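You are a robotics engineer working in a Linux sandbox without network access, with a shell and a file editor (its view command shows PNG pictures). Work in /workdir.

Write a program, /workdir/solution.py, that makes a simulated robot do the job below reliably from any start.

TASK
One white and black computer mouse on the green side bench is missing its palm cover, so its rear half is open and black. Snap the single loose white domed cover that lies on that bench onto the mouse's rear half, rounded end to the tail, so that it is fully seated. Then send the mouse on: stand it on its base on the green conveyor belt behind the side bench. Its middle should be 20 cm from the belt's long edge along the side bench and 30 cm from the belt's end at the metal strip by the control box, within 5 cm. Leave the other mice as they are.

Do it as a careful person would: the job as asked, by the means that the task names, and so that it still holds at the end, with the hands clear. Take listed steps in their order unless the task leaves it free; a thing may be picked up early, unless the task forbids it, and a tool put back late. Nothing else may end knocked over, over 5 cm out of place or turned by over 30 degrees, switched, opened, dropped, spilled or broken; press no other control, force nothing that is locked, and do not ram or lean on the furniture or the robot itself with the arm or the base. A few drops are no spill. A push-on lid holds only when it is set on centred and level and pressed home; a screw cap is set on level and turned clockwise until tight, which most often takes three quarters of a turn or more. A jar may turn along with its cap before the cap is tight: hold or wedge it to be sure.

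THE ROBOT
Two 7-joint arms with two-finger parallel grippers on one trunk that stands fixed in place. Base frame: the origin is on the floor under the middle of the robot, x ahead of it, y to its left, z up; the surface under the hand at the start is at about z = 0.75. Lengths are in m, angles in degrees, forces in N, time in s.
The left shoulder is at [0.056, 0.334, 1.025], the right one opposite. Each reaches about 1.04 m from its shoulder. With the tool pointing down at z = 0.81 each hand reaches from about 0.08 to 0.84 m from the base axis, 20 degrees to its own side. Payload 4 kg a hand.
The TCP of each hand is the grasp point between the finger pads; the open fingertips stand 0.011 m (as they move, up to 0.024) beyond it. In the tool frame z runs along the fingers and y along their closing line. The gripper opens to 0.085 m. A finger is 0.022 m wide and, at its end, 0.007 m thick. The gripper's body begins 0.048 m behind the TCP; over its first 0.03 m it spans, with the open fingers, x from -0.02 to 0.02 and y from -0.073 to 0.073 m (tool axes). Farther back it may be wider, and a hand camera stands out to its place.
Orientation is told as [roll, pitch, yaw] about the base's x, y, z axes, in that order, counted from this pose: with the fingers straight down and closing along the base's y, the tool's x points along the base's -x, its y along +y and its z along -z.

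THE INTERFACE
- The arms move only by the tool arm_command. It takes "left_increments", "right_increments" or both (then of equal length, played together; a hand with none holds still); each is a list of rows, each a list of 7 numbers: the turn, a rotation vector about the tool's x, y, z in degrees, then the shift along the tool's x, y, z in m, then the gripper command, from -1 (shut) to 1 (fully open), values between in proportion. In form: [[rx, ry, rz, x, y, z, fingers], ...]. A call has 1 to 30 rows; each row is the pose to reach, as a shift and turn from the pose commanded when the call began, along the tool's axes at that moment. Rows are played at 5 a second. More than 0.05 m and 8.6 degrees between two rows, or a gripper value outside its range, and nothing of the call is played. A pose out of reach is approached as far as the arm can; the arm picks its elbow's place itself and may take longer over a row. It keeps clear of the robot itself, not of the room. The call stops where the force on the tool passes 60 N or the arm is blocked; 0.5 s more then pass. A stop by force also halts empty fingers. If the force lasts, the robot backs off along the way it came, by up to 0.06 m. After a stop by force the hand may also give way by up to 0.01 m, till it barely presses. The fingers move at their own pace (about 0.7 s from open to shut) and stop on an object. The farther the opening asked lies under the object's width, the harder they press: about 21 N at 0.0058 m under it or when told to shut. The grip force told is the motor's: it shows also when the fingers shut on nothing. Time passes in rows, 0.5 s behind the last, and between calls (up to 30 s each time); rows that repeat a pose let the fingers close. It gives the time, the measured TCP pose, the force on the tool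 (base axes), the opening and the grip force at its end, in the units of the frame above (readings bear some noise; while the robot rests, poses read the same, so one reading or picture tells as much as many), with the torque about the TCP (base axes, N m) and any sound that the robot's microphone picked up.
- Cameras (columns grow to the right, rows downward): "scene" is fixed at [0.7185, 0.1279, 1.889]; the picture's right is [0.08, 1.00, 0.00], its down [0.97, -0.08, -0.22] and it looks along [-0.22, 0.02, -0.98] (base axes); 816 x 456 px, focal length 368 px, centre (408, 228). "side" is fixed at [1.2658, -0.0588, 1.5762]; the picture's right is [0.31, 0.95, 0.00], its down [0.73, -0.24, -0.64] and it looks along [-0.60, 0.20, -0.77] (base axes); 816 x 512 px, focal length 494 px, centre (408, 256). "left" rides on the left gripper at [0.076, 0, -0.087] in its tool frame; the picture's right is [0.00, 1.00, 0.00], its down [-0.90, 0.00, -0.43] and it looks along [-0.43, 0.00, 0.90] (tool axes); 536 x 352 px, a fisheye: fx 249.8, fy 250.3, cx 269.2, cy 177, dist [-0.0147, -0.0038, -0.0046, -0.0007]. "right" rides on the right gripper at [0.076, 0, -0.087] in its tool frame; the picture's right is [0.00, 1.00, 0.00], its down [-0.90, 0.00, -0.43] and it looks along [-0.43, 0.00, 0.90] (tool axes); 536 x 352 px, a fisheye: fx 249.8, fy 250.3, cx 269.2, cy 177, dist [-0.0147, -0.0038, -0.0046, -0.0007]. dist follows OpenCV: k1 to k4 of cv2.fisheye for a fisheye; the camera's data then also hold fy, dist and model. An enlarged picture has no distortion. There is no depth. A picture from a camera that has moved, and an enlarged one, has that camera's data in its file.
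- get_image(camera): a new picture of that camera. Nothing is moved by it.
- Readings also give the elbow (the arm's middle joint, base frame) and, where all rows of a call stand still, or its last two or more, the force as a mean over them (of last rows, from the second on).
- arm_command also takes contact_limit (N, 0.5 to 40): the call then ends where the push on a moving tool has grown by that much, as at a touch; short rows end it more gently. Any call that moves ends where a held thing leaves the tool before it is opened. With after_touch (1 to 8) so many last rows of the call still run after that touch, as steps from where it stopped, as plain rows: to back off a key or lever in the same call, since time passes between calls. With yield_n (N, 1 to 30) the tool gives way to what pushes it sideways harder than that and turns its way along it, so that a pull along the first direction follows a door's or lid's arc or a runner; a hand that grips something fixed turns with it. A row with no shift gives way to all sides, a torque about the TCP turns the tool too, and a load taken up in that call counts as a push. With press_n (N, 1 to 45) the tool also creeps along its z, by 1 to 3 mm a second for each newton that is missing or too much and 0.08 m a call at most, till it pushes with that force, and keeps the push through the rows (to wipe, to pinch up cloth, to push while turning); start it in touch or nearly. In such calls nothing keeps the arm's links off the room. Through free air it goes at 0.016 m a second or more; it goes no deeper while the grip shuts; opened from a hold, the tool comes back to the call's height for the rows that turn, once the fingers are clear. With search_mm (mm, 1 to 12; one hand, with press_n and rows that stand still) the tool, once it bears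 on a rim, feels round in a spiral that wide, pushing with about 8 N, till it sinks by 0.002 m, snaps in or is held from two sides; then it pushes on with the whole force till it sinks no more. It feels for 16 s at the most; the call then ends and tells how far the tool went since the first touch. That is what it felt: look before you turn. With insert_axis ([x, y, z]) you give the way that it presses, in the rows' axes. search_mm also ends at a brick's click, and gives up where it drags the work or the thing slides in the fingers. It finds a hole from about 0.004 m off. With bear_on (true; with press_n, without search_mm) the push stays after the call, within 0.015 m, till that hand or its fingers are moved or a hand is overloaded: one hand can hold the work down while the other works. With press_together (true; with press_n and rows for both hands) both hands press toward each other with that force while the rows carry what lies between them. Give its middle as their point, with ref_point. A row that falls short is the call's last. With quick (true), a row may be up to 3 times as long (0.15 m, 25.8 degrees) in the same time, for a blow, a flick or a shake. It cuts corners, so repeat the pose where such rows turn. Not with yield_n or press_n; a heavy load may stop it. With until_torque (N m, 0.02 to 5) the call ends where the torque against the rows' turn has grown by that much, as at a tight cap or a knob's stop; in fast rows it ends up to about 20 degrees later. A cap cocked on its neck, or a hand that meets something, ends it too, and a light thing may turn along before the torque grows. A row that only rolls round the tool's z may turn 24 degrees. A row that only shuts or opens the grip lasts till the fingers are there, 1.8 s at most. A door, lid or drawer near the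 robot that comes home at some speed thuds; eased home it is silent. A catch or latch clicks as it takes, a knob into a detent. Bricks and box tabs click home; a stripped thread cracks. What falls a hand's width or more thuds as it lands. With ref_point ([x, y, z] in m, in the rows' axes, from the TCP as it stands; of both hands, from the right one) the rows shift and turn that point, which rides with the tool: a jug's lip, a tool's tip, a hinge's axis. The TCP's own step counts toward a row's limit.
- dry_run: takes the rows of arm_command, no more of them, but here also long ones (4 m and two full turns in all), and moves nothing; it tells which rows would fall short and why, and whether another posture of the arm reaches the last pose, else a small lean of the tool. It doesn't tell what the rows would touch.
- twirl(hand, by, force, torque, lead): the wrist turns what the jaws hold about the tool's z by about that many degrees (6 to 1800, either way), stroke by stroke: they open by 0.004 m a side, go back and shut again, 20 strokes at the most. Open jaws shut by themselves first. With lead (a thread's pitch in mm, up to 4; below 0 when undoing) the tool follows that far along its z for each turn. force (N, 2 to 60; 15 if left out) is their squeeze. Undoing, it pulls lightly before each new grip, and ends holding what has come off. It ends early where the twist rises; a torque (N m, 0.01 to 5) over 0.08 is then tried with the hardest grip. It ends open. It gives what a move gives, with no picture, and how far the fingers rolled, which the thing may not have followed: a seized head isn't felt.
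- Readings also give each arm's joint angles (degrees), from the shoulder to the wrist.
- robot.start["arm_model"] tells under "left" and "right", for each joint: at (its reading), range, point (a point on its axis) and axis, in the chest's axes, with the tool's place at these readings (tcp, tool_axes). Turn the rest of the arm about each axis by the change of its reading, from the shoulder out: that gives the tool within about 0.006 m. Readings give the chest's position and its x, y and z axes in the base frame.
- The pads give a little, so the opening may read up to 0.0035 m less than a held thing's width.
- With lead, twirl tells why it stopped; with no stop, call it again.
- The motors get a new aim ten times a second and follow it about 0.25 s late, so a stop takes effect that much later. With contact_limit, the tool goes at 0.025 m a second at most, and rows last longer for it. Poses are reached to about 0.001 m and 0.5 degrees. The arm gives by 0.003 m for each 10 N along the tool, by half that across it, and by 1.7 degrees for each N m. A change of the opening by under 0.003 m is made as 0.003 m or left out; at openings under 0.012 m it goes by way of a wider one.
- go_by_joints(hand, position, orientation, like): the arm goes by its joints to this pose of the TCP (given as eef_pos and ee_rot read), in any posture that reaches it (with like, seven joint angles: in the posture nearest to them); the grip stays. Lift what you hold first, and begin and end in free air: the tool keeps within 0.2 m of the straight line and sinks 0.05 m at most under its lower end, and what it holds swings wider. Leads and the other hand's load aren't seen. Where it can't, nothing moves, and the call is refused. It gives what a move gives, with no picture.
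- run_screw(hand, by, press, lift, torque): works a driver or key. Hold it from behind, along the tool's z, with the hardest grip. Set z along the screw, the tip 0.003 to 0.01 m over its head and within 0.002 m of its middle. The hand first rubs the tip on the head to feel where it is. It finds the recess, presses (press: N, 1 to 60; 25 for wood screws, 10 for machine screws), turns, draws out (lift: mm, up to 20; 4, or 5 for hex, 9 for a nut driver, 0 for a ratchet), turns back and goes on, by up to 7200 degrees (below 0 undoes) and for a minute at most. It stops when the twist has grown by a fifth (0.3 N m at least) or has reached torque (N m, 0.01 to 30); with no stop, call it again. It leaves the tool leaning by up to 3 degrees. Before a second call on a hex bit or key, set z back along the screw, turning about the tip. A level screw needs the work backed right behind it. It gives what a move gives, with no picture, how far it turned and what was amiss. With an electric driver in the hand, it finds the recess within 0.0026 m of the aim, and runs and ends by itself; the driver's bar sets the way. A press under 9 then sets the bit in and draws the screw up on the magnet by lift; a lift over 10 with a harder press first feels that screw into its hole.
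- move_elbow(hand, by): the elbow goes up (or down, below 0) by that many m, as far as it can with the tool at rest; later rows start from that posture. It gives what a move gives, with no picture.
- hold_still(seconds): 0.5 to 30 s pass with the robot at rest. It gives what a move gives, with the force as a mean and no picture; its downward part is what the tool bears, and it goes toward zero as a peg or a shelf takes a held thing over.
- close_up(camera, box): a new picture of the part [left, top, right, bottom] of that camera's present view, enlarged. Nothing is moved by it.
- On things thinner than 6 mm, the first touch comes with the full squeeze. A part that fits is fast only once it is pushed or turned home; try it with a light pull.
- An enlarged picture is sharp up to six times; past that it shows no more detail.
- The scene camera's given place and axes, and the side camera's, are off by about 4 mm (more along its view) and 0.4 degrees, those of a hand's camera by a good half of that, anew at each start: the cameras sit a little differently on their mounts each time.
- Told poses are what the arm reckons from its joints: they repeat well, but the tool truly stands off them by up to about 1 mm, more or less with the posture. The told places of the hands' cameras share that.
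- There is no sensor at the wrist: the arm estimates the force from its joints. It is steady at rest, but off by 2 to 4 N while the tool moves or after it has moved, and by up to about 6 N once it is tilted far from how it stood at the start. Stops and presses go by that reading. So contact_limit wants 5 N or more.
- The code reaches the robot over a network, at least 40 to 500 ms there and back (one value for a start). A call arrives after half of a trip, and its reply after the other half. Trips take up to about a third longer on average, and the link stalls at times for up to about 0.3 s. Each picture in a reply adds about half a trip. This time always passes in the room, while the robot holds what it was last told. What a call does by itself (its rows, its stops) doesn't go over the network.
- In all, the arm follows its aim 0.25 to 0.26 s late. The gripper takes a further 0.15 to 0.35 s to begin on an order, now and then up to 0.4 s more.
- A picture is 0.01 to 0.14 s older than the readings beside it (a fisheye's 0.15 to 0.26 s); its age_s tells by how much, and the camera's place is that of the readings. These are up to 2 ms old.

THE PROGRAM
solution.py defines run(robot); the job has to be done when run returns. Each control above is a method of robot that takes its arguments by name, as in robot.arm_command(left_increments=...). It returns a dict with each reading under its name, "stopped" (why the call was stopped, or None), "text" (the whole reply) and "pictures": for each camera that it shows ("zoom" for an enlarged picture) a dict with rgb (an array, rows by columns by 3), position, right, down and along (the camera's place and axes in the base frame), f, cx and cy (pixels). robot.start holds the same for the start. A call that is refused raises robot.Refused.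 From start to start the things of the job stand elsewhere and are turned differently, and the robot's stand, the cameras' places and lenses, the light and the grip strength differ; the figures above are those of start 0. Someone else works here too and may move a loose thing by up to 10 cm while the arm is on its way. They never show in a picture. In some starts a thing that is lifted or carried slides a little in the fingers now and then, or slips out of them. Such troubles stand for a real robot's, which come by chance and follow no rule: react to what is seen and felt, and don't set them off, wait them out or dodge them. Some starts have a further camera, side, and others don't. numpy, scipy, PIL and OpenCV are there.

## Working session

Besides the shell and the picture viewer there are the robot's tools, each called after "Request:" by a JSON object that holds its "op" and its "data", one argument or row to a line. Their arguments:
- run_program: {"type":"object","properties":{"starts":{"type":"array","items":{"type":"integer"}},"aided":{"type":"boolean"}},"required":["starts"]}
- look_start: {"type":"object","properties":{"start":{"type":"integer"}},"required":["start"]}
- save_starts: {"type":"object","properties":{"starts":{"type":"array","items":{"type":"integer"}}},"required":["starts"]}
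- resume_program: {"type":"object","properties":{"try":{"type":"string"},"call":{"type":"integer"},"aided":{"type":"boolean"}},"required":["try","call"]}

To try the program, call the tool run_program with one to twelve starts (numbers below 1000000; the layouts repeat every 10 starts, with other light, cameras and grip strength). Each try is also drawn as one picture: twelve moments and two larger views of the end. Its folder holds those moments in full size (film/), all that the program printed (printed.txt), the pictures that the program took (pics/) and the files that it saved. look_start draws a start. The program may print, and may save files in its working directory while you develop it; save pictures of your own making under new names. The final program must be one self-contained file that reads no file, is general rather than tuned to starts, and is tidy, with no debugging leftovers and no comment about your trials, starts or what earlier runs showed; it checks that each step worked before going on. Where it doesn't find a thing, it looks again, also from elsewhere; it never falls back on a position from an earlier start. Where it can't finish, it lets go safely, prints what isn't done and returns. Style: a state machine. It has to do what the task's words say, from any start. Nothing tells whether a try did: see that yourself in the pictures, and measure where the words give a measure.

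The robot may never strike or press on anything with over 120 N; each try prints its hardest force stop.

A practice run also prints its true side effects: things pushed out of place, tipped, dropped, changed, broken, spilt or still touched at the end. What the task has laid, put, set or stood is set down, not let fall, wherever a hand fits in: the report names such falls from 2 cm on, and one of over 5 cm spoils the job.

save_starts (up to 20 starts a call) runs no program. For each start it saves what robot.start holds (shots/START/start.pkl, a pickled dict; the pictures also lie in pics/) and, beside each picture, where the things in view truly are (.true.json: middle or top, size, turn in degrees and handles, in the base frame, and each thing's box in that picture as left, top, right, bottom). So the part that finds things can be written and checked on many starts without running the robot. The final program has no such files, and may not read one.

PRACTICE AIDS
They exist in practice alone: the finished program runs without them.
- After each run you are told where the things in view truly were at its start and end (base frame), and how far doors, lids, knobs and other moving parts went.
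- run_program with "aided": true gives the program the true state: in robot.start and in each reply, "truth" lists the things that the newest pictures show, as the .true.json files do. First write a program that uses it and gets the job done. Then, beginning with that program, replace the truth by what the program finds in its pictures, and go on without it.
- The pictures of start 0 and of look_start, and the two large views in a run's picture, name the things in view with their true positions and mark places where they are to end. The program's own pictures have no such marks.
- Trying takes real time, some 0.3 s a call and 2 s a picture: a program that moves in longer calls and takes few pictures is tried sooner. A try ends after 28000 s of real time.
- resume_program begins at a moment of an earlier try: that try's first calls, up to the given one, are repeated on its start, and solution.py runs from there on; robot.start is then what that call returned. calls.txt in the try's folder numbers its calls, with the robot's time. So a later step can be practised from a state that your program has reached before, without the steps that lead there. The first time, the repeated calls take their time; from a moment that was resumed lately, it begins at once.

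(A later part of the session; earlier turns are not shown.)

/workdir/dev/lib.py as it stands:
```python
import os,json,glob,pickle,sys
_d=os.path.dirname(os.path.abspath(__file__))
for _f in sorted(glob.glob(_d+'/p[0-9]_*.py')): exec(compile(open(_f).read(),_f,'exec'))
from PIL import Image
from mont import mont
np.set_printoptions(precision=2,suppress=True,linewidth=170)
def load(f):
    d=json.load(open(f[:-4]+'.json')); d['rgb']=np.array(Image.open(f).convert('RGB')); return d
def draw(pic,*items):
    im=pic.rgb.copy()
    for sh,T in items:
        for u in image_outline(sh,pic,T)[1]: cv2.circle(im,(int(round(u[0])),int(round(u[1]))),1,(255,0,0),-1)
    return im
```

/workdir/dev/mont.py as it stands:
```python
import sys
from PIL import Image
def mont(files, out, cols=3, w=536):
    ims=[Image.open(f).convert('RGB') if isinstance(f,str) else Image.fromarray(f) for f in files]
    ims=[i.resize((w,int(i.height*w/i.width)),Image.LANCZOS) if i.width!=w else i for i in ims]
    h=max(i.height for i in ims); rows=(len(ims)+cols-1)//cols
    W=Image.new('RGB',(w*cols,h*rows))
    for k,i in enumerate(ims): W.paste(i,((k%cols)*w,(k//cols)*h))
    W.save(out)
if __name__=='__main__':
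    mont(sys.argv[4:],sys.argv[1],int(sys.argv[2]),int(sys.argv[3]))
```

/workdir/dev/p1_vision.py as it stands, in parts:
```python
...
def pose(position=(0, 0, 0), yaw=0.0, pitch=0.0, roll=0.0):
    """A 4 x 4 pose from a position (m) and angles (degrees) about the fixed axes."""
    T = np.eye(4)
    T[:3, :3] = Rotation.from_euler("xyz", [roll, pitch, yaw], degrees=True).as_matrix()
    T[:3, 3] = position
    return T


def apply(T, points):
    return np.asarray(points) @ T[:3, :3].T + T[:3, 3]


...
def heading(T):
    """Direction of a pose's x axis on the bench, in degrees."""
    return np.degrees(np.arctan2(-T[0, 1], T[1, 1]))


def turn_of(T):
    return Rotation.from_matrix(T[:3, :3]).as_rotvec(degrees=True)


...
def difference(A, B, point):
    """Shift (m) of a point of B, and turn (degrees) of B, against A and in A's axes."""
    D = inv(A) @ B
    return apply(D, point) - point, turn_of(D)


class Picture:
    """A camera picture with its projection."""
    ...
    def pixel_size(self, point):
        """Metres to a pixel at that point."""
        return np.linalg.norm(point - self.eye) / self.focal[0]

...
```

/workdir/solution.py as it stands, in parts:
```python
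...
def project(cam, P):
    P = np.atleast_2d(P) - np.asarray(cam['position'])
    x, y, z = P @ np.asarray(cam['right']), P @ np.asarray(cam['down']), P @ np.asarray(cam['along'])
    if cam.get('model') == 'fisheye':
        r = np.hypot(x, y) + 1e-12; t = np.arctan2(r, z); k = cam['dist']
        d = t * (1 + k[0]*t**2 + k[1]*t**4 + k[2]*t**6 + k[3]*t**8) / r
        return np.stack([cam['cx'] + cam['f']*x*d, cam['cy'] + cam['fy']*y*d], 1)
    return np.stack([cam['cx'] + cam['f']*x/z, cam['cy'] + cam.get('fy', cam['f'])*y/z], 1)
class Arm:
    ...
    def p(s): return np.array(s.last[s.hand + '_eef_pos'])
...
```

View /tmp/m.png

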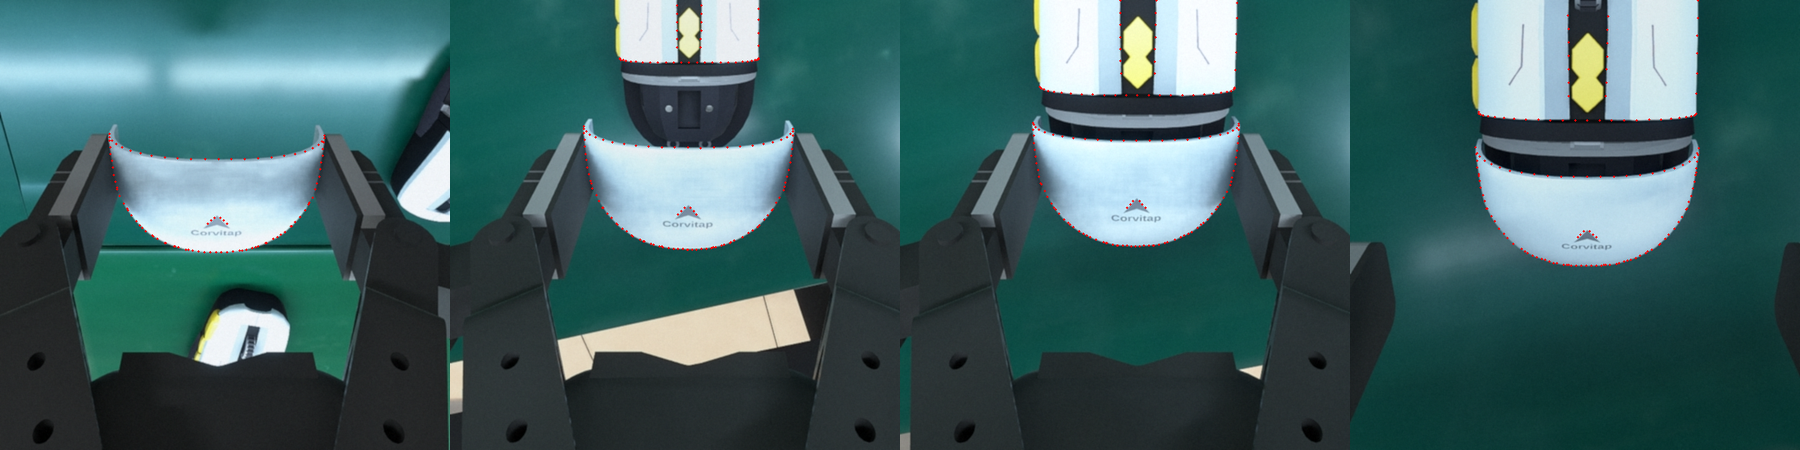

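```bash
cd /workdir/dev; cat > p4_arm.py <<'EOF'

# ----------------------------------------------------------------------- arm

DOWN = pose(pitch=180)          # the tool with its fingers straight down
CAMERA_MOUNT = np.array([0.0757, 0.0, -0.087])
OPEN, SHUT = 1.0, -1.0


class Arm:
    """One arm, moved by poses of its tool in the base frame."""

    def __init__(self, robot, hand):
        self.robot, self.hand = robot, hand
        self.reply = robot.start
        self.grip = OPEN

    def reading(self, name):
        return self.reply[f"{self.hand}_{name}"]

    @property
    def tool(self):
        return pose(self.reading("eef_pos"), *self.reading("ee_rot")[::-1]) @ DOWN

    def play(self, rows, **options):
        rows = [[float(value) for value in row] for row in rows]
        self.reply = self.robot.arm_command(**{f"{self.hand}_increments": rows}, **options)
        return self.reply["stopped"]

    def move(self, target, step=0.03, turn=7.0, **options):
        """Go straight to a pose. Returns why the move was stopped, or None."""
        while True:
            way = inv(self.tool) @ target
            full = np.r_[turn_of(way), way[:3, 3]]
            count = int(max(np.linalg.norm(full[:3]) / turn, np.linalg.norm(full[3:]) / step)) + 1
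            shares = np.minimum(np.arange(1, count + 2) / count, 1)[:30]
            stopped = self.play([[*(full * share), self.grip] for share in shares], **options)
            if stopped or shares[-1] == 1:
                return stopped

    def fingers(self, grip):
        self.grip = grip
        self.play([[0, 0, 0, 0, 0, 0, grip]] * 2)

    def picture(self, data):
        return Picture(data, apply(self.tool, CAMERA_MOUNT))

    def close_up(self, points, margin=0.015):
        """An enlarged picture of these points from the hand's camera."""
        view = self.picture(self.robot.get_image(camera=self.hand)["pictures"][self.hand])
        pixels = view.project(points)
        pad = margin / view.pixel_size(np.mean(points, axis=0))
        low = np.clip(pixels.min(axis=0) - pad, 0, view.size - 40)
        high = np.clip(pixels.max(axis=0) + pad, low + 40, view.size)
        reply = self.robot.close_up(camera=self.hand, box=[int(v) for v in (*low, *high)])
        return self.picture(reply["pictures"]["zoom"])

EOF
cat > x_common.py <<'EOF'
np.set_printoptions(precision=1,suppress=True,linewidth=200)
def tru(r): return [(o['name'][:5], o['centre'], o['yaw'], o['tilt']) for o in r['truth'] if o['name'] in ('white palm cover', 'finished mouse') and o['centre'][0]<0.65]
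def rep(A,tag):
    r=A.reply; h=A.hand
    print(tag, r['clock'], (r['stopped'] or '')[:60], A.reading('eef_pos'), A.reading('force'), A.reading('finger_gap'), A.reading('finger_force'), [l for l in r['text'].split('\n') if not l.startswith(('left', 'right', 'chest', 'clock','stopped'))])
def measure(A,M,held,tag=''):
    C=A.tool@held
    C,sc=fit(COVER,A.close_up(apply(C,COVER.points),0.01),C,[5,1.5,5,2,8,2],0.006)
    M,sm=fit(NOSE,A.close_up(apply(M,NOSE.points),0.01),M,[10,10,1.5,.3,.3,10])
    d,a=difference(M,C,COVER.middle)
    print('  ',tag,'scores %.2f %.2f'%(sc,sm),'M',M[:3,3]*1e3,'%.1f'%heading(M),'cover vs seat',d*1e3,a)
    return M,inv(A.tool)@C
def pick(robot):
    T = {o['name']: o for o in robot.start['truth'][::-1]}
    c = np.array(T['white palm cover']['centre']); m = np.array(T['finished mouse']['centre']); tail = T['finished mouse']['yaw'] + 90
    A = Arm(robot, 'left'); B = Arm(robot, 'right')
    B.move(pose([0.45, -0.38, 1.0])@DOWN)
    g=np.array([c[0]-0.012,c[1],0.7675])
    A.move(pose(g+[0,0,0.08])@DOWN); A.move(pose(g+[0,0,0.02])@DOWN); A.move(pose(g)@DOWN,step=0.01); A.fingers(SHUT); rep(A,'shut')
    held=inv(A.tool)@pose((c[0],c[1],0.75))@LYING
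    A.move(pose(g+[0,0,0.06])@DOWN)
    M=pose((m[0],m[1],0.75),tail)
    A.move(pose((0,0,0.04))@M@inv(held)); rep(A,'over')
    return A,B,M,held
EOF
cat > x1.py <<'EOF'
def run(robot):
    A,B,M,held=pick(robot)
    M,held=measure(A,M,held,'high')
    mid=pose(COVER.middle)
    for dx,dy,dp in [(4,0,0),(3,0,0),(2,0,0),(1,0,0),(2,2,0),(2,1,0),(2,0,-4),(2,0,4),(0,0,0),(-1,0,0)]:
        print('TRY',dx,dy,dp)
        tgt=lambda z: M@mid@pose((dx/1e3,dy/1e3,z),pitch=dp)@inv(mid)@inv(held)
        A.move(tgt(0.02)); M,held=measure(A,M,held,'hover')
        A.move(tgt(0.015)); 
        A.move(tgt(-0.003),step=0.001,contact_limit=5); rep(A,'   touch')
        M,held=measure(A,M,held,'down'); print('  ',tru(robot.get_image(camera='left')))
        A.move(pose((0,0,0.015))@A.tool,step=0.005)
    print(' \n'*900)
EOF
cat p[0-4]_*.py x_common.py x1.py > ../solution.py
```

```text
(no output)
```

Request:
{"op": "run_program", "data": {
  "starts": [2],
  "aided": true
}}

```text
start 2: the program ran to its end; ended at 99 s after 141 calls; force stops 0; side effects: mouse/cap is still touched; picture: runs/007_start2/film.png
truly, at the start (base frame, m): finished mouse middle [0.53, 0.085, 0.769], turned 31.0 degrees; conveyor belt top [0.83, 0.2, 0.753], turned -90.0 degrees; frosted light guide middle [0.524, 0.094, 0.778], turned 31.0 degrees; yellow speed button middle [0.535, 0.077, 0.784], slid to -0.0 (shut 0.0, open 0.001); yellow thumb button middle [0.563, 0.09, 0.772], slid to -0.0 (shut 0.0, open 0.001); left mouse button middle [0.559, 0.072, 0.777], turned to -0.0 degrees (shut 0.0, open 1.0); right mouse button middle [0.528, 0.053, 0.777], turned to -0.0 degrees (shut 0.0, open 1.0); scroll wheel middle [0.547, 0.056, 0.774], turned to -0.0 degrees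 (shut 0.0, open 360.0); bag of light guides middle [0.455, 0.45, 0.798], turned -90.0 degrees; white palm cover middle [0.44, -0.08, 0.762], turned -90.0 degrees; left mouse button middle [0.658, -0.074, 0.78], turned to -0.0 degrees (shut 0.0, open 1.0); scroll wheel middle [0.655, -0.054, 0.777], turned to -0.0 degrees (shut 0.0, open 360.0); yellow thumb button middle [0.664, 0.48, 0.775], slid to -0.0 (shut 0.0, open 0.001); left mouse button middle [0.653, 0.495, 0.78], turned to -0.0 degrees (shut 0.0, open 1.0); yellow speed button middle [0.679, -0.061, 0.787], slid to -0.0 (shut 0.0, open 0.001); right mouse button middle [0.668, -0.039, 0.78], turned to -0.0 degrees (shut 0.0, open 1.0)
truly, at the end (base frame, m): finished mouse middle [0.528, 0.089, 0.769], turned 30.0 degrees; conveyor belt top [0.83, 0.2, 0.753], turned -90.0 degrees; white palm cover middle [0.509, 0.123, 0.79], turned 30.0 degrees; frosted light guide middle [0.523, 0.099, 0.778], turned 30.0 degrees; yellow speed button middle [0.533, 0.081, 0.784], slid to -0.0 (shut 0.0, open 0.001); yellow thumb button middle [0.561, 0.094, 0.772], slid to -0.0 (shut 0.0, open 0.001); left mouse button middle [0.557, 0.076, 0.777], turned to -0.0 degrees (shut 0.0, open 1.0); right mouse button middle [0.526, 0.057, 0.777], turned to -0.0 degrees (shut 0.0, open 1.0); scroll wheel middle [0.545, 0.059, 0.774], turned to 0.0 degrees (shut 0.0, open 360.0); right mouse button middle [0.668, -0.039, 0.78], turned to -0.0 degrees (shut 0.0, open 1.0); scroll wheel middle [0.655, -0.054, 0.777], turned to -0.0 degrees (shut 0.0, open 360.0); left mouse button middle [0.658, -0.074, 0.78], turned to -0.0 degrees (shut 0.0, open 1.0); yellow speed button middle [0.679, -0.061, 0.787], slid to -0.0 (shut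 0.0, open 0.001); finished mouse middle [0.688, -0.063, 0.772], turned -105.0 degrees; yellow thumb button middle [0.668, -0.09, 0.775], slid to -0.0 (shut 0.0, open 0.001); white palm cover middle [0.726, -0.073, 0.777], turned -105.0 degrees
truly, parts that move: yellow speed button slides from 0 (shut) to 1 (open) mm: -0 at the start, -0 to -0 on the way, -0 at the end; yellow thumb button slides from 0 (shut) to 1 (open) mm: -0 at the start, -0 to -0 on the way, -0 at the end; left mouse button turns from 0 (shut) to 1 (open) degrees: -0 at the start, -0 to -0 on the way, -0 at the end; right mouse button turns from 0 (shut) to 1 (open) degrees: -0 at the start, -0 to -0 on the way, -0 at the end; scroll wheel turns from 0 (shut) to 360 (open) degrees: -0 at the start, -0 to -0 on the way, 0 at the end; left mouse button turns from 0 (shut) to 1 (open) degrees: -0 at the start, -0 to -0 on the way, -0 at the end; scroll wheel turns from 0 (shut) to 360 (open) degrees: -0 at the start, -0 to -0 on the way, -0 at the end; left mouse button turns from 0 (shut) to 1 (open) degrees: -0 at the start, -0 to -0 on the way, -0 at the end
n the tool changed [0.5139, 0.116, 0.7834] [-0.3, -1.0, 3.4] 0.0653 42.3 []
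   down scores 0.79 0.91 M [526.   90.5 747.9] 119.9 cover vs seat [-0.  -0.2  1.8] [0.3 0.1 0.7]
   [('finis', [0.528, 0.09, 0.769], 30.0, 0), ('white', [0.509, 0.124, 0.776], 31.0, 1)]
TRY -1 0 0
   hover scores 0.77 0.84 M [526.3  90.6 747.7] 119.9 cover vs seat [-1.5 -0.1 19.7] [-0.2  0.  -0. ]
   touch 97.4 stopped in row 18 (left hand): the force on the tool changed [0.5147, 0.1144, 0.7829] [-1.6, -1.6, 2.3] 0.0653 41.5 []
   down scores 0.82 0.90 M [526.6  89.6 747.9] 119.8 cover vs seat [-0.7 -0.1  1.6] [-0.1 -0.6  0.3]
   [('finis', [0.528, 0.089, 0.769], 30.0, 0), ('white', [0.51, 0.123, 0.776], 30.0, 0)]
```

```bash
cd /workdir; grep -v '^ $' $(ls -d runs/*/ | tail -1)printed.txt | grep -v hover | cut -c1-190
```

```text
shut 10.3  [0.4281, -0.0801, 0.7679] [-1.3, -0.7, 0.8] 0.0655 42.5 []
over 15.8  [0.5165, 0.1092, 0.8234] [-2.5, -2.9, 0.2] 0.0655 42.8 []
   high scores 0.74 0.91 M [528.2  85.9 747.9] 120.8 cover vs seat [-1.2 -0.3 41.8] [-0.6 -1.1  0.2]
TRY 4 0 0
   touch 22.8 stopped in row 19 (left hand): the force on the tool changed [0.5138, 0.1133, 0.7813] [-1.6, -2.9, 2.3] 0.0655 42.2 []
   down scores 0.83 0.87 M [528.1  85.5 747.7] 120.8 cover vs seat [ 3.9 -0.2 -0.5] [-0.3  0.1 -0. ]
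   [('finis', [0.53, 0.085, 0.769], 31.0, 0), ('white', [0.508, 0.123, 0.773], 31.0, 1)]
TRY 3 0 0
   touch 31.1 stopped in row 17 (left hand): the force on the tool changed [0.5141, 0.1125, 0.7828] [-2.1, -1.5, 2.8] 0.0655 42.4 []
   down scores 0.86 0.86 M [528.   85.8 747.5] 120.8 cover vs seat [ 2.5 -0.1  1.6] [-0.6 -0.8  0. ]
   [('finis', [0.53, 0.085, 0.769], 31.0, 0), ('white', [0.509, 0.121, 0.776], 31.0, 0)]
TRY 2 0 0
   touch 39.4 stopped in row 17 (left hand): the force on the tool changed [0.5144, 0.1119, 0.7831] [-2.3, 0.8, 2.6] 0.0653 43.0 []
   down scores 0.90 0.81 M [526.8  87.6 747.4] 120.9 cover vs seat [-0.3 -0.2  1.8] [ 0.3 -0.7 -0.2]
   [('finis', [0.529, 0.087, 0.769], 31.0, 0), ('white', [0.509, 0.121, 0.776], 31.0, 0)]
TRY 1 0 0
   touch 47.7 stopped in row 17 (left hand): the force on the tool changed [0.5135, 0.1137, 0.783] [-1.6, -2.3, 1.6] 0.0653 42.1 []
   down scores 0.86 0.83 M [525.7  89.3 747.7] 120.2 cover vs seat [-0.6  0.1  1.8] [-0.2 -0.7  0.2]
   [('finis', [0.528, 0.089, 0.769], 30.0, 0), ('white', [0.508, 0.122, 0.776], 30.0, 0)]
TRY 2 2 0
   touch 56.2 stopped in row 19 (left hand): the force on the tool changed [0.5104, 0.1154, 0.7815] [-0.1, -1.4, 3.5] 0.0653 42.5 []
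   down scores 0.83 0.86 M [526.   89.1 747.9] 120.2 cover vs seat [ 2.8  2.1 -0.2] [-0.3  0.2 -0.2]
   [('finis', [0.528, 0.089, 0.769], 30.0, 0), ('white', [0.505, 0.124, 0.774], 30.0, 1)]
TRY 2 1 0
   touch 64.7 stopped in row 18 (left hand): the force on the tool changed [0.512, 0.1151, 0.783] [-1.1, 0.5, 3.6] 0.0653 42.8 []
   down scores 0.83 0.86 M [526.1  89.  747.7] 120.2 cover vs seat [1.7 1.1 1.6] [ 0.3 -0.4  0.3]
   [('finis', [0.528, 0.089, 0.769], 30.0, 0), ('white', [0.507, 0.124, 0.776], 30.0, 1)]
TRY 2 0 -4
   touch 72.9 stopped in row 18 (left hand): the force on the tool changed [0.5121, 0.1156, 0.7813] [-2.2, -0.8, 1.3] 0.0653 42.4 []
   down scores 0.89 0.85 M [525.8  89.2 747.8] 120.2 cover vs seat [2.8 0.2 0.2] [-0.1 -3.7 -0.4]
   [('finis', [0.528, 0.089, 0.769], 30.0, 0), ('white', [0.507, 0.124, 0.775], 30.0, 3)]
TRY 2 0 4
   touch 80.8 stopped in row 15 (left hand): the force on the tool changed [0.513, 0.1168, 0.7855] [0.0, 0.8, -0.2] 0.0653 42.5 []
   down scores 0.75 0.91 M [526.2  90.1 747.8] 120.2 cover vs seat [ 0.9 -0.1  3.4] [-0.3  3.7 -0.1]
   [('finis', [0.528, 0.09, 0.769], 30.0, 0), ('white', [0.508, 0.125, 0.778], 30.0, 5)]
TRY 0 0 0
   touch 89.0 stopped in row 17 (left hand): the force on the tool changed [0.5139, 0.116, 0.7834] [-0.3, -1.0, 3.4] 0.0653 42.3 []
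   down scores 0.79 0.91 M [526.   90.5 747.9] 119.9 cover vs seat [-0.  -0.2  1.8] [0.3 0.1 0.7]
   [('finis', [0.528, 0.09, 0.769], 30.0, 0), ('white', [0.509, 0.124, 0.776], 31.0, 1)]
TRY -1 0 0
   touch 97.4 stopped in row 18 (left hand): the force on the tool changed [0.5147, 0.1144, 0.7829] [-1.6, -1.6, 2.3] 0.0653 41.5 []
   down scores 0.82 0.90 M [526.6  89.6 747.9] 119.8 cover vs seat [-0.7 -0.1  1.6] [-0.1 -0.6  0.3]
   [('finis', [0.528, 0.089, 0.769], 30.0, 0), ('white', [0.51, 0.123, 0.776], 30.0, 0)]
```

```bash
cd /workdir/dev; grep hover ../runs/007_start2/printed.txt | head -6| cut -c1-150; cat > x2.py <<'EOF'
def run(robot):
    A=Arm(robot,'left'); A.grip=SHUT
    M=pose((0.5266,0.0896,0.748),120); held=inv(A.tool)@pose((0,0,0.016))@M
    M,held=measure(A,M,held,'hover')
    A.move(pose((0,0,0.012))@M@inv(held)); A.move(pose((0,0,-0.003))@M@inv(held),step=0.001,contact_limit=5); rep(A,'touch')
    for f in (6,9,12,15,18,22,26,30):
        A.play([[0,0,0,0,0,0,SHUT]]*6,press_n=f,insert_axis=list(map(float,-A.tool[2,:3]))); rep(A,'press %d'%f)
        M,held=measure(A,M,held)
    print(A.reply['text'][:100],list(A.reply)[-8:])
    print(tru(robot.get_image(camera='left')))
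    C=A.tool@held
    A.fingers(OPEN); A.move(pose((0,0,0.03))@A.tool); M,held=measure(A,M,inv(A.tool)@C,'free')
    A.move(pose((0,0,0.05))@A.tool); M,held=measure(A,M,inv(A.tool)@C,'free')
    print(tru(robot.get_image(camera='left')))
    print(' \n'*900)
EOF
cat p[0-4]_*.py x_common.py x2.py > ../solution.py
```

```text
   hover scores 0.75 0.86 M [527.9  85.8 747.4] 120.8 cover vs seat [ 4.3  0.9 19.8] [ 0.4 -0.2  0.1]
   hover scores 0.79 0.87 M [528.1  85.8 747.9] 120.8 cover vs seat [ 2.3 -0.2 20.4] [ 0.7 -0.2 -0. ]
   hover scores 0.81 0.90 M [528.   86.1 747.7] 120.8 cover vs seat [ 2.3 -0.3 19.7] [ 0.4 -0.2 -0. ]
   hover scores 0.79 0.87 M [526.7  88.3 747.9] 120.5 cover vs seat [ 0.3  1.1 20.3] [-0.8 -0.3  0.7]
   hover scores 0.72 0.93 M [525.9  89.1 747.9] 120.2 cover vs seat [ 2.8  1.5 19.4] [ 0.2 -0.3  0.2]
   hover scores 0.75 0.90 M [525.8  89.  747.6] 120.2 cover vs seat [ 2.2  1.2 19.6] [-0.5  0.  -0.5]
```

Request:
{"op": "resume_program", "data": {
  "try": "runs/007_start2",
  "call": 141,
  "aided": true
}}

```text
start 2: the program ran to its end; ended at 126 s after 59 calls; force stops 0; side effects: none; picture: runs/008_start2/film.png
truly, at the start (base frame, m): finished mouse middle [0.53, 0.085, 0.769], turned 31.0 degrees; conveyor belt top [0.83, 0.2, 0.753], turned -90.0 degrees; frosted light guide middle [0.524, 0.094, 0.778], turned 31.0 degrees; yellow speed button middle [0.535, 0.077, 0.784], slid to -0.0 (shut 0.0, open 0.001); yellow thumb button middle [0.563, 0.09, 0.772], slid to -0.0 (shut 0.0, open 0.001); left mouse button middle [0.559, 0.072, 0.777], turned to -0.0 degrees (shut 0.0, open 1.0); right mouse button middle [0.528, 0.053, 0.777], turned to -0.0 degrees (shut 0.0, open 1.0); scroll wheel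 middle [0.547, 0.056, 0.774], turned to -0.0 degrees (shut 0.0, open 360.0); bag of light guides middle [0.455, 0.45, 0.798], turned -90.0 degrees; white palm cover middle [0.44, -0.08, 0.762], turned -90.0 degrees; left mouse button middle [0.658, -0.074, 0.78], turned to -0.0 degrees (shut 0.0, open 1.0); scroll wheel middle [0.655, -0.054, 0.777], turned to -0.0 degrees (shut 0.0, open 360.0); yellow thumb button middle [0.664, 0.48, 0.775], slid to -0.0 (shut 0.0, open 0.001); left mouse button middle [0.653, 0.495, 0.78], turned to -0.0 degrees (shut 0.0, open 1.0); yellow speed button middle [0.679, -0.061, 0.787], slid to -0.0 (shut 0.0, open 0.001); right mouse button middle [0.668, -0.039, 0.78], turned to -0.0 degrees (shut 0.0, open 1.0)
truly, at the end (base frame, m): finished mouse middle [0.529, 0.089, 0.769], turned 30.0 degrees; conveyor belt top [0.83, 0.2, 0.753], turned -90.0 degrees; frosted light guide middle [0.524, 0.099, 0.778], turned 30.0 degrees; white palm cover middle [0.51, 0.123, 0.774], turned 30.0 degrees; yellow speed button middle [0.534, 0.081, 0.784], slid to -0.0 (shut 0.0, open 0.001); yellow thumb button middle [0.562, 0.094, 0.772], slid to -0.0 (shut 0.0, open 0.001); right mouse button middle [0.527, 0.057, 0.777], turned to -0.0 degrees (shut 0.0, open 1.0); left mouse button middle [0.558, 0.075, 0.777], turned to -0.0 degrees (shut 0.0, open 1.0); scroll wheel middle [0.546, 0.059, 0.774], turned to 0.0 degrees (shut 0.0, open 360.0); right mouse button middle [0.668, -0.039, 0.78], turned to -0.0 degrees (shut 0.0, open 1.0); scroll wheel middle [0.655, -0.054, 0.777], turned to -0.0 degrees (shut 0.0, open 360.0); left mouse button middle [0.658, -0.074, 0.78], turned to -0.0 degrees (shut 0.0, open 1.0); yellow speed button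 middle [0.679, -0.061, 0.787], slid to -0.0 (shut 0.0, open 0.001); finished mouse middle [0.688, -0.063, 0.772], turned -105.0 degrees; frosted light guide middle [0.699, -0.066, 0.781], turned -105.0 degrees; yellow thumb button middle [0.668, -0.09, 0.775], slid to -0.0 (shut 0.0, open 0.001)
truly, parts that move: yellow speed button slides from 0 (shut) to 1 (open) mm: -0 at the start, -0 to -0 on the way, -0 at the end; yellow thumb button slides from 0 (shut) to 1 (open) mm: -0 at the start, -0 to -0 on the way, -0 at the end; left mouse button turns from 0 (shut) to 1 (open) degrees: -0 at the start, -0 to -0 on the way, -0 at the end; right mouse button turns from 0 (shut) to 1 (open) degrees: -0 at the start, -0 to -0 on the way, -0 at the end; scroll wheel turns from 0 (shut) to 360 (open) degrees: -0 at the start, -0 to -0 on the way, 0 at the end; left mouse button turns from 0 (shut) to 1 (open) degrees: -0 at the start, -0 to -0 on the way, -0 at the end; scroll wheel turns from 0 (shut) to 360 (open) degrees: -0 at the start, -0 to -0 on the way, -0 at the end; left mouse button turns from 0 (shut) to 1 (open) degrees: -0 at the start, -0 to -0 on the way, -0 at the end
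747.7] 120.0 cover vs seat [ 0.  -0.  -0.5] [ 0.  -0.4 -0.1]
clock: 120.3
left_eef_pos: [0.5146, 0.1149, 0.781]
left_ee_rot: [0.5, 14.5, 120.0]
left_force: [-9.6 ['right_finger_force', 'right_joint angles', 'right_elbow', "left joints allow a turn about the tool's z of", 'chest position', 'chest axes', 'truth', 'pictures']
[('finis', [0.529, 0.089, 0.769], 30.0, 0), ('white', [0.51, 0.123, 0.774], 30.0, 0)]
   free scores 0.92 0.83 M [527.3  89.5 747.8] 119.9 cover vs seat [-0.3 -0.1 -0.2] [-0.1 -0.3 -0.2]
   free scores 0.94 0.88 M [527.3  89.9 748.2] 119.8 cover vs seat [-0.4  0.  -0.1] [-0.1 -0.3 -0.1]
[('finis', [0.529, 0.089, 0.769], 30.0, 0), ('white', [0.51, 0.123, 0.774], 30.0, 0)]
```

```bash
cd /workdir; grep -v '^ $' $(ls -d runs/*/ | tail -1)printed.txt | cut -c1-230
```

```text
   hover scores 0.78 0.86 M [526.2  89.6 747.8] 120.2 cover vs seat [-0.5 -0.2 16.2] [-0.1 -0.6 -0.1]
touch 103.9 stopped in row 14 (left hand): the force on the tool changed [0.5141, 0.1152, 0.7832] [-2.9, 0.6, 2.6] 0.0653 42.3 []
press 6 105.6  [0.5144, 0.115, 0.783] [-3.5, 0.7, 5.6] 0.0653 41.5 []
    scores 0.78 0.88 M [526.4  89.6 747.7] 120.2 cover vs seat [-0.3 -0.4  1.7] [ 0.1 -0.1 -0. ]
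press 9 107.7  [0.5146, 0.1149, 0.7827] [-5.1, 0.1, 8.0] 0.0653 41.4 []
    scores 0.86 0.91 M [526.5  89.7 748. ] 120.1 cover vs seat [-0.6 -0.6  1.5] [ 0.5 -0.7 -0.3]
press 12 109.8  [0.5146, 0.1148, 0.7825] [-5.0, 0.5, 11.1] 0.0653 40.8 []
    scores 0.76 0.89 M [526.6  89.5 747.9] 120.1 cover vs seat [-0.7 -0.3  1.2] [ 0.1 -0.7  0.1]
press 15 111.9  [0.5147, 0.1147, 0.7824] [-6.2, 1.1, 14.8] 0.0653 41.7 []
    scores 0.84 0.90 M [526.7  89.6 747.9] 120.1 cover vs seat [-0.8 -0.4  1.1] [-0.  -0.9 -0.3]
press 18 114.0  [0.515, 0.1147, 0.7819] [-6.7, 1.6, 18.0] 0.0653 41.6 []
    scores 0.91 0.87 M [526.9  89.6 747.9] 120.0 cover vs seat [-0.6 -0.5  0.4] [ 0.5 -1.1 -0.2]
press 22 116.1  [0.5143, 0.115, 0.781] [-9.1, 2.3, 22.1] 0.0653 41.7 ['heard: snap']
    scores 0.88 0.87 M [526.8  89.7 747.6] 120.0 cover vs seat [-0.1  0.  -0.3] [ 0.  -0.5 -0.1]
press 26 118.2  [0.5144, 0.1149, 0.781] [-10.0, 2.8, 25.9] 0.0653 42.0 []
    scores 0.91 0.87 M [526.9  89.6 747.7] 120.0 cover vs seat [-0.   0.  -0.4] [ 0.  -0.4 -0.1]
press 30 120.3  [0.5146, 0.1149, 0.781] [-9.6, 3.1, 29.3] 0.0653 41.7 []
    scores 0.85 0.92 M [527.1  89.7 747.7] 120.0 cover vs seat [ 0.  -0.  -0.5] [ 0.  -0.4 -0.1]
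clock: 120.3
left_eef_pos: [0.5146, 0.1149, 0.781]
left_ee_rot: [0.5, 14.5, 120.0]
left_force: [-9.6 ['right_finger_force', 'right_joint angles', 'right_elbow', "left joints allow a turn about the tool's z of", 'chest position', 'chest axes', 'truth', 'pictures']
[('finis', [0.529, 0.089, 0.769], 30.0, 0), ('white', [0.51, 0.123, 0.774], 30.0, 0)]
   free scores 0.92 0.83 M [527.3  89.5 747.8] 119.9 cover vs seat [-0.3 -0.1 -0.2] [-0.1 -0.3 -0.2]
   free scores 0.94 0.88 M [527.3  89.9 748.2] 119.8 cover vs seat [-0.4  0.  -0.1] [-0.1 -0.3 -0.1]
[('finis', [0.529, 0.089, 0.769], 30.0, 0), ('white', [0.51, 0.123, 0.774], 30.0, 0)]
```

```bash
cd /workdir/dev
python3 - <<'EOF'
from lib import *
def ortho(pic,xr,yr,z,res):
    X,Y=np.meshgrid(np.arange(*xr,res),np.arange(*yr,res),indexing='ij')
    uv=pic.project(np.stack([X,Y,0*X+z],-1)).astype(np.float32)
    return cv2.remap(pic.rgb,uv[...,0],uv[...,1],cv2.INTER_LINEAR)
ims=[]
for i,c in [(0,'scene'),(4,'scene'),(5,'scene'),(7,'scene'),(13,'scene'),(16,'scene'),(18,'side'),(9,'right')]:
    s=pickle.load(open(f'../shots/{i}/start.pkl','rb'))
    ims.append(ortho(Picture(s['pictures'][c]),(0.25,1.15),(-0.45,0.55),0.753,0.002))
mont(ims,'/tmp/m.png',4,450)
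EOF
```

```text
(no output)
```

View /tmp/m.png

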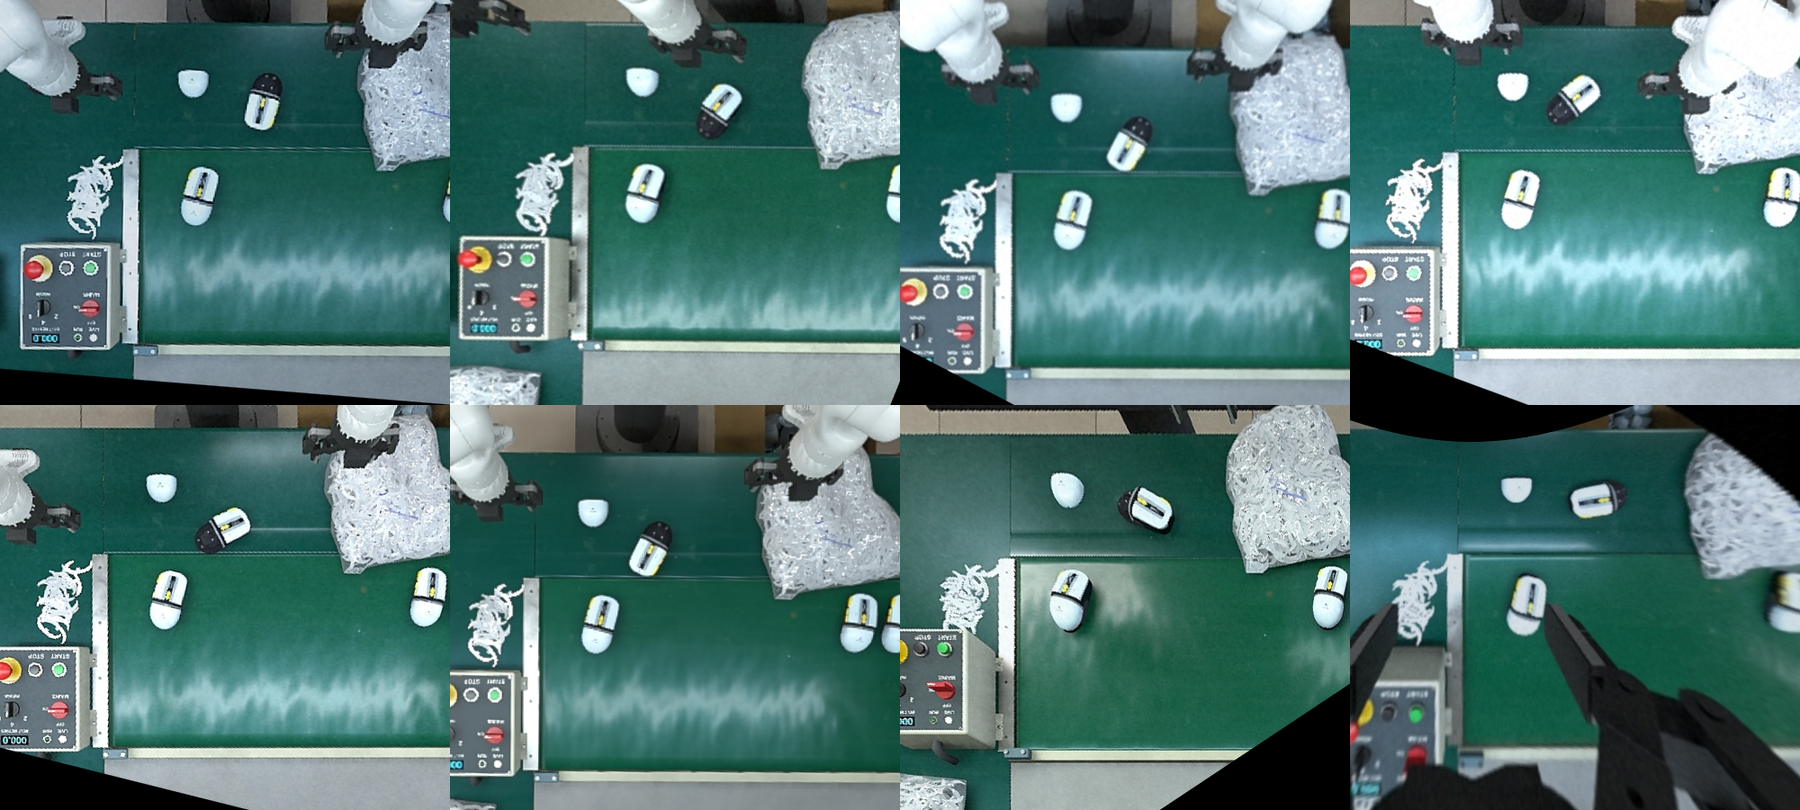

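Request:
{"op": "save_starts", "data": {
  "starts": [20,21,22,23,24,25,26,27,28,29,30,31,32,33,34,35,36,37,38,39]
}}

```text
shots/20: start.pkl, pics/000_scene.true.json, pics/000_right.true.json, pics/000_left.true.json, pics/000_side.true.json
shots/21: start.pkl, pics/000_scene.true.json, pics/000_right.true.json, pics/000_left.true.json, pics/000_side.true.json
shots/22: start.pkl, pics/000_scene.true.json, pics/000_right.true.json, pics/000_left.true.json, pics/000_side.true.json
shots/23: start.pkl, pics/000_scene.true.json, pics/000_right.true.json, pics/000_left.true.json, pics/000_side.true.json
shots/24: start.pkl, pics/000_scene.true.json, pics/000_right.true.json, pics/000_left.true.json, pics/000_side.true.json
shots/25: start.pkl, pics/000_scene.true.json, pics/000_right.true.json, pics/000_left.true.json, pics/000_side.true.json
shots/26: start.pkl, pics/000_scene.true.json, pics/000_right.true.json, pics/000_left.true.json, pics/000_side.true.json
shots/27: start.pkl, pics/000_scene.true.json, pics/000_right.true.json, pics/000_left.true.json, pics/000_side.true.json
shots/28: start.pkl, pics/000_scene.true.json, pics/000_right.true.json, pics/000_left.true.json, pics/000_side.true.json
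shots/29: start.pkl, pics/000_scene.true.json, pics/000_right.true.json, pics/000_left.true.json, pics/000_side.true.json
shots/30: start.pkl, pics/000_scene.true.json, pics/000_right.true.json, pics/000_left.true.json, pics/000_side.true.json
shots/31: start.pkl, pics/000_scene.true.json, pics/000_right.true.json, pics/000_left.true.json, pics/000_side.true.json
shots/32: start.pkl, pics/000_scene.true.json, pics/000_right.true.json, pics/000_left.true.json, pics/000_side.true.json
shots/33: start.pkl, pics/000_scene.true.json, pics/000_right.true.json, pics/000_left.true.json, pics/000_side.true.json
shots/34: start.pkl, pics/000_scene.true.json, pics/000_right.true.json, pics/000_left.true.json, pics/000_side.true.json
shots/35: start.pkl, pics/000_scene.true.json, pics/000_right.true.json, pics/000_left.true.json, pics/000_side.true.json
shots/36: start.pkl, pics/000_scene.true.json, pics/000_right.true.json, pics/000_left.true.json, pics/000_side.true.json
shots/37: start.pkl, pics/000_scene.true.json, pics/000_right.true.json, pics/000_left.true.json, pics/000_side.true.json
shots/38: start.pkl, pics/000_scene.true.json, pics/000_right.true.json, pics/000_left.true.json, pics/000_side.true.json
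shots/39: start.pkl, pics/000_scene.true.json, pics/000_right.true.json, pics/000_left.true.json, pics/000_side.true.json
```

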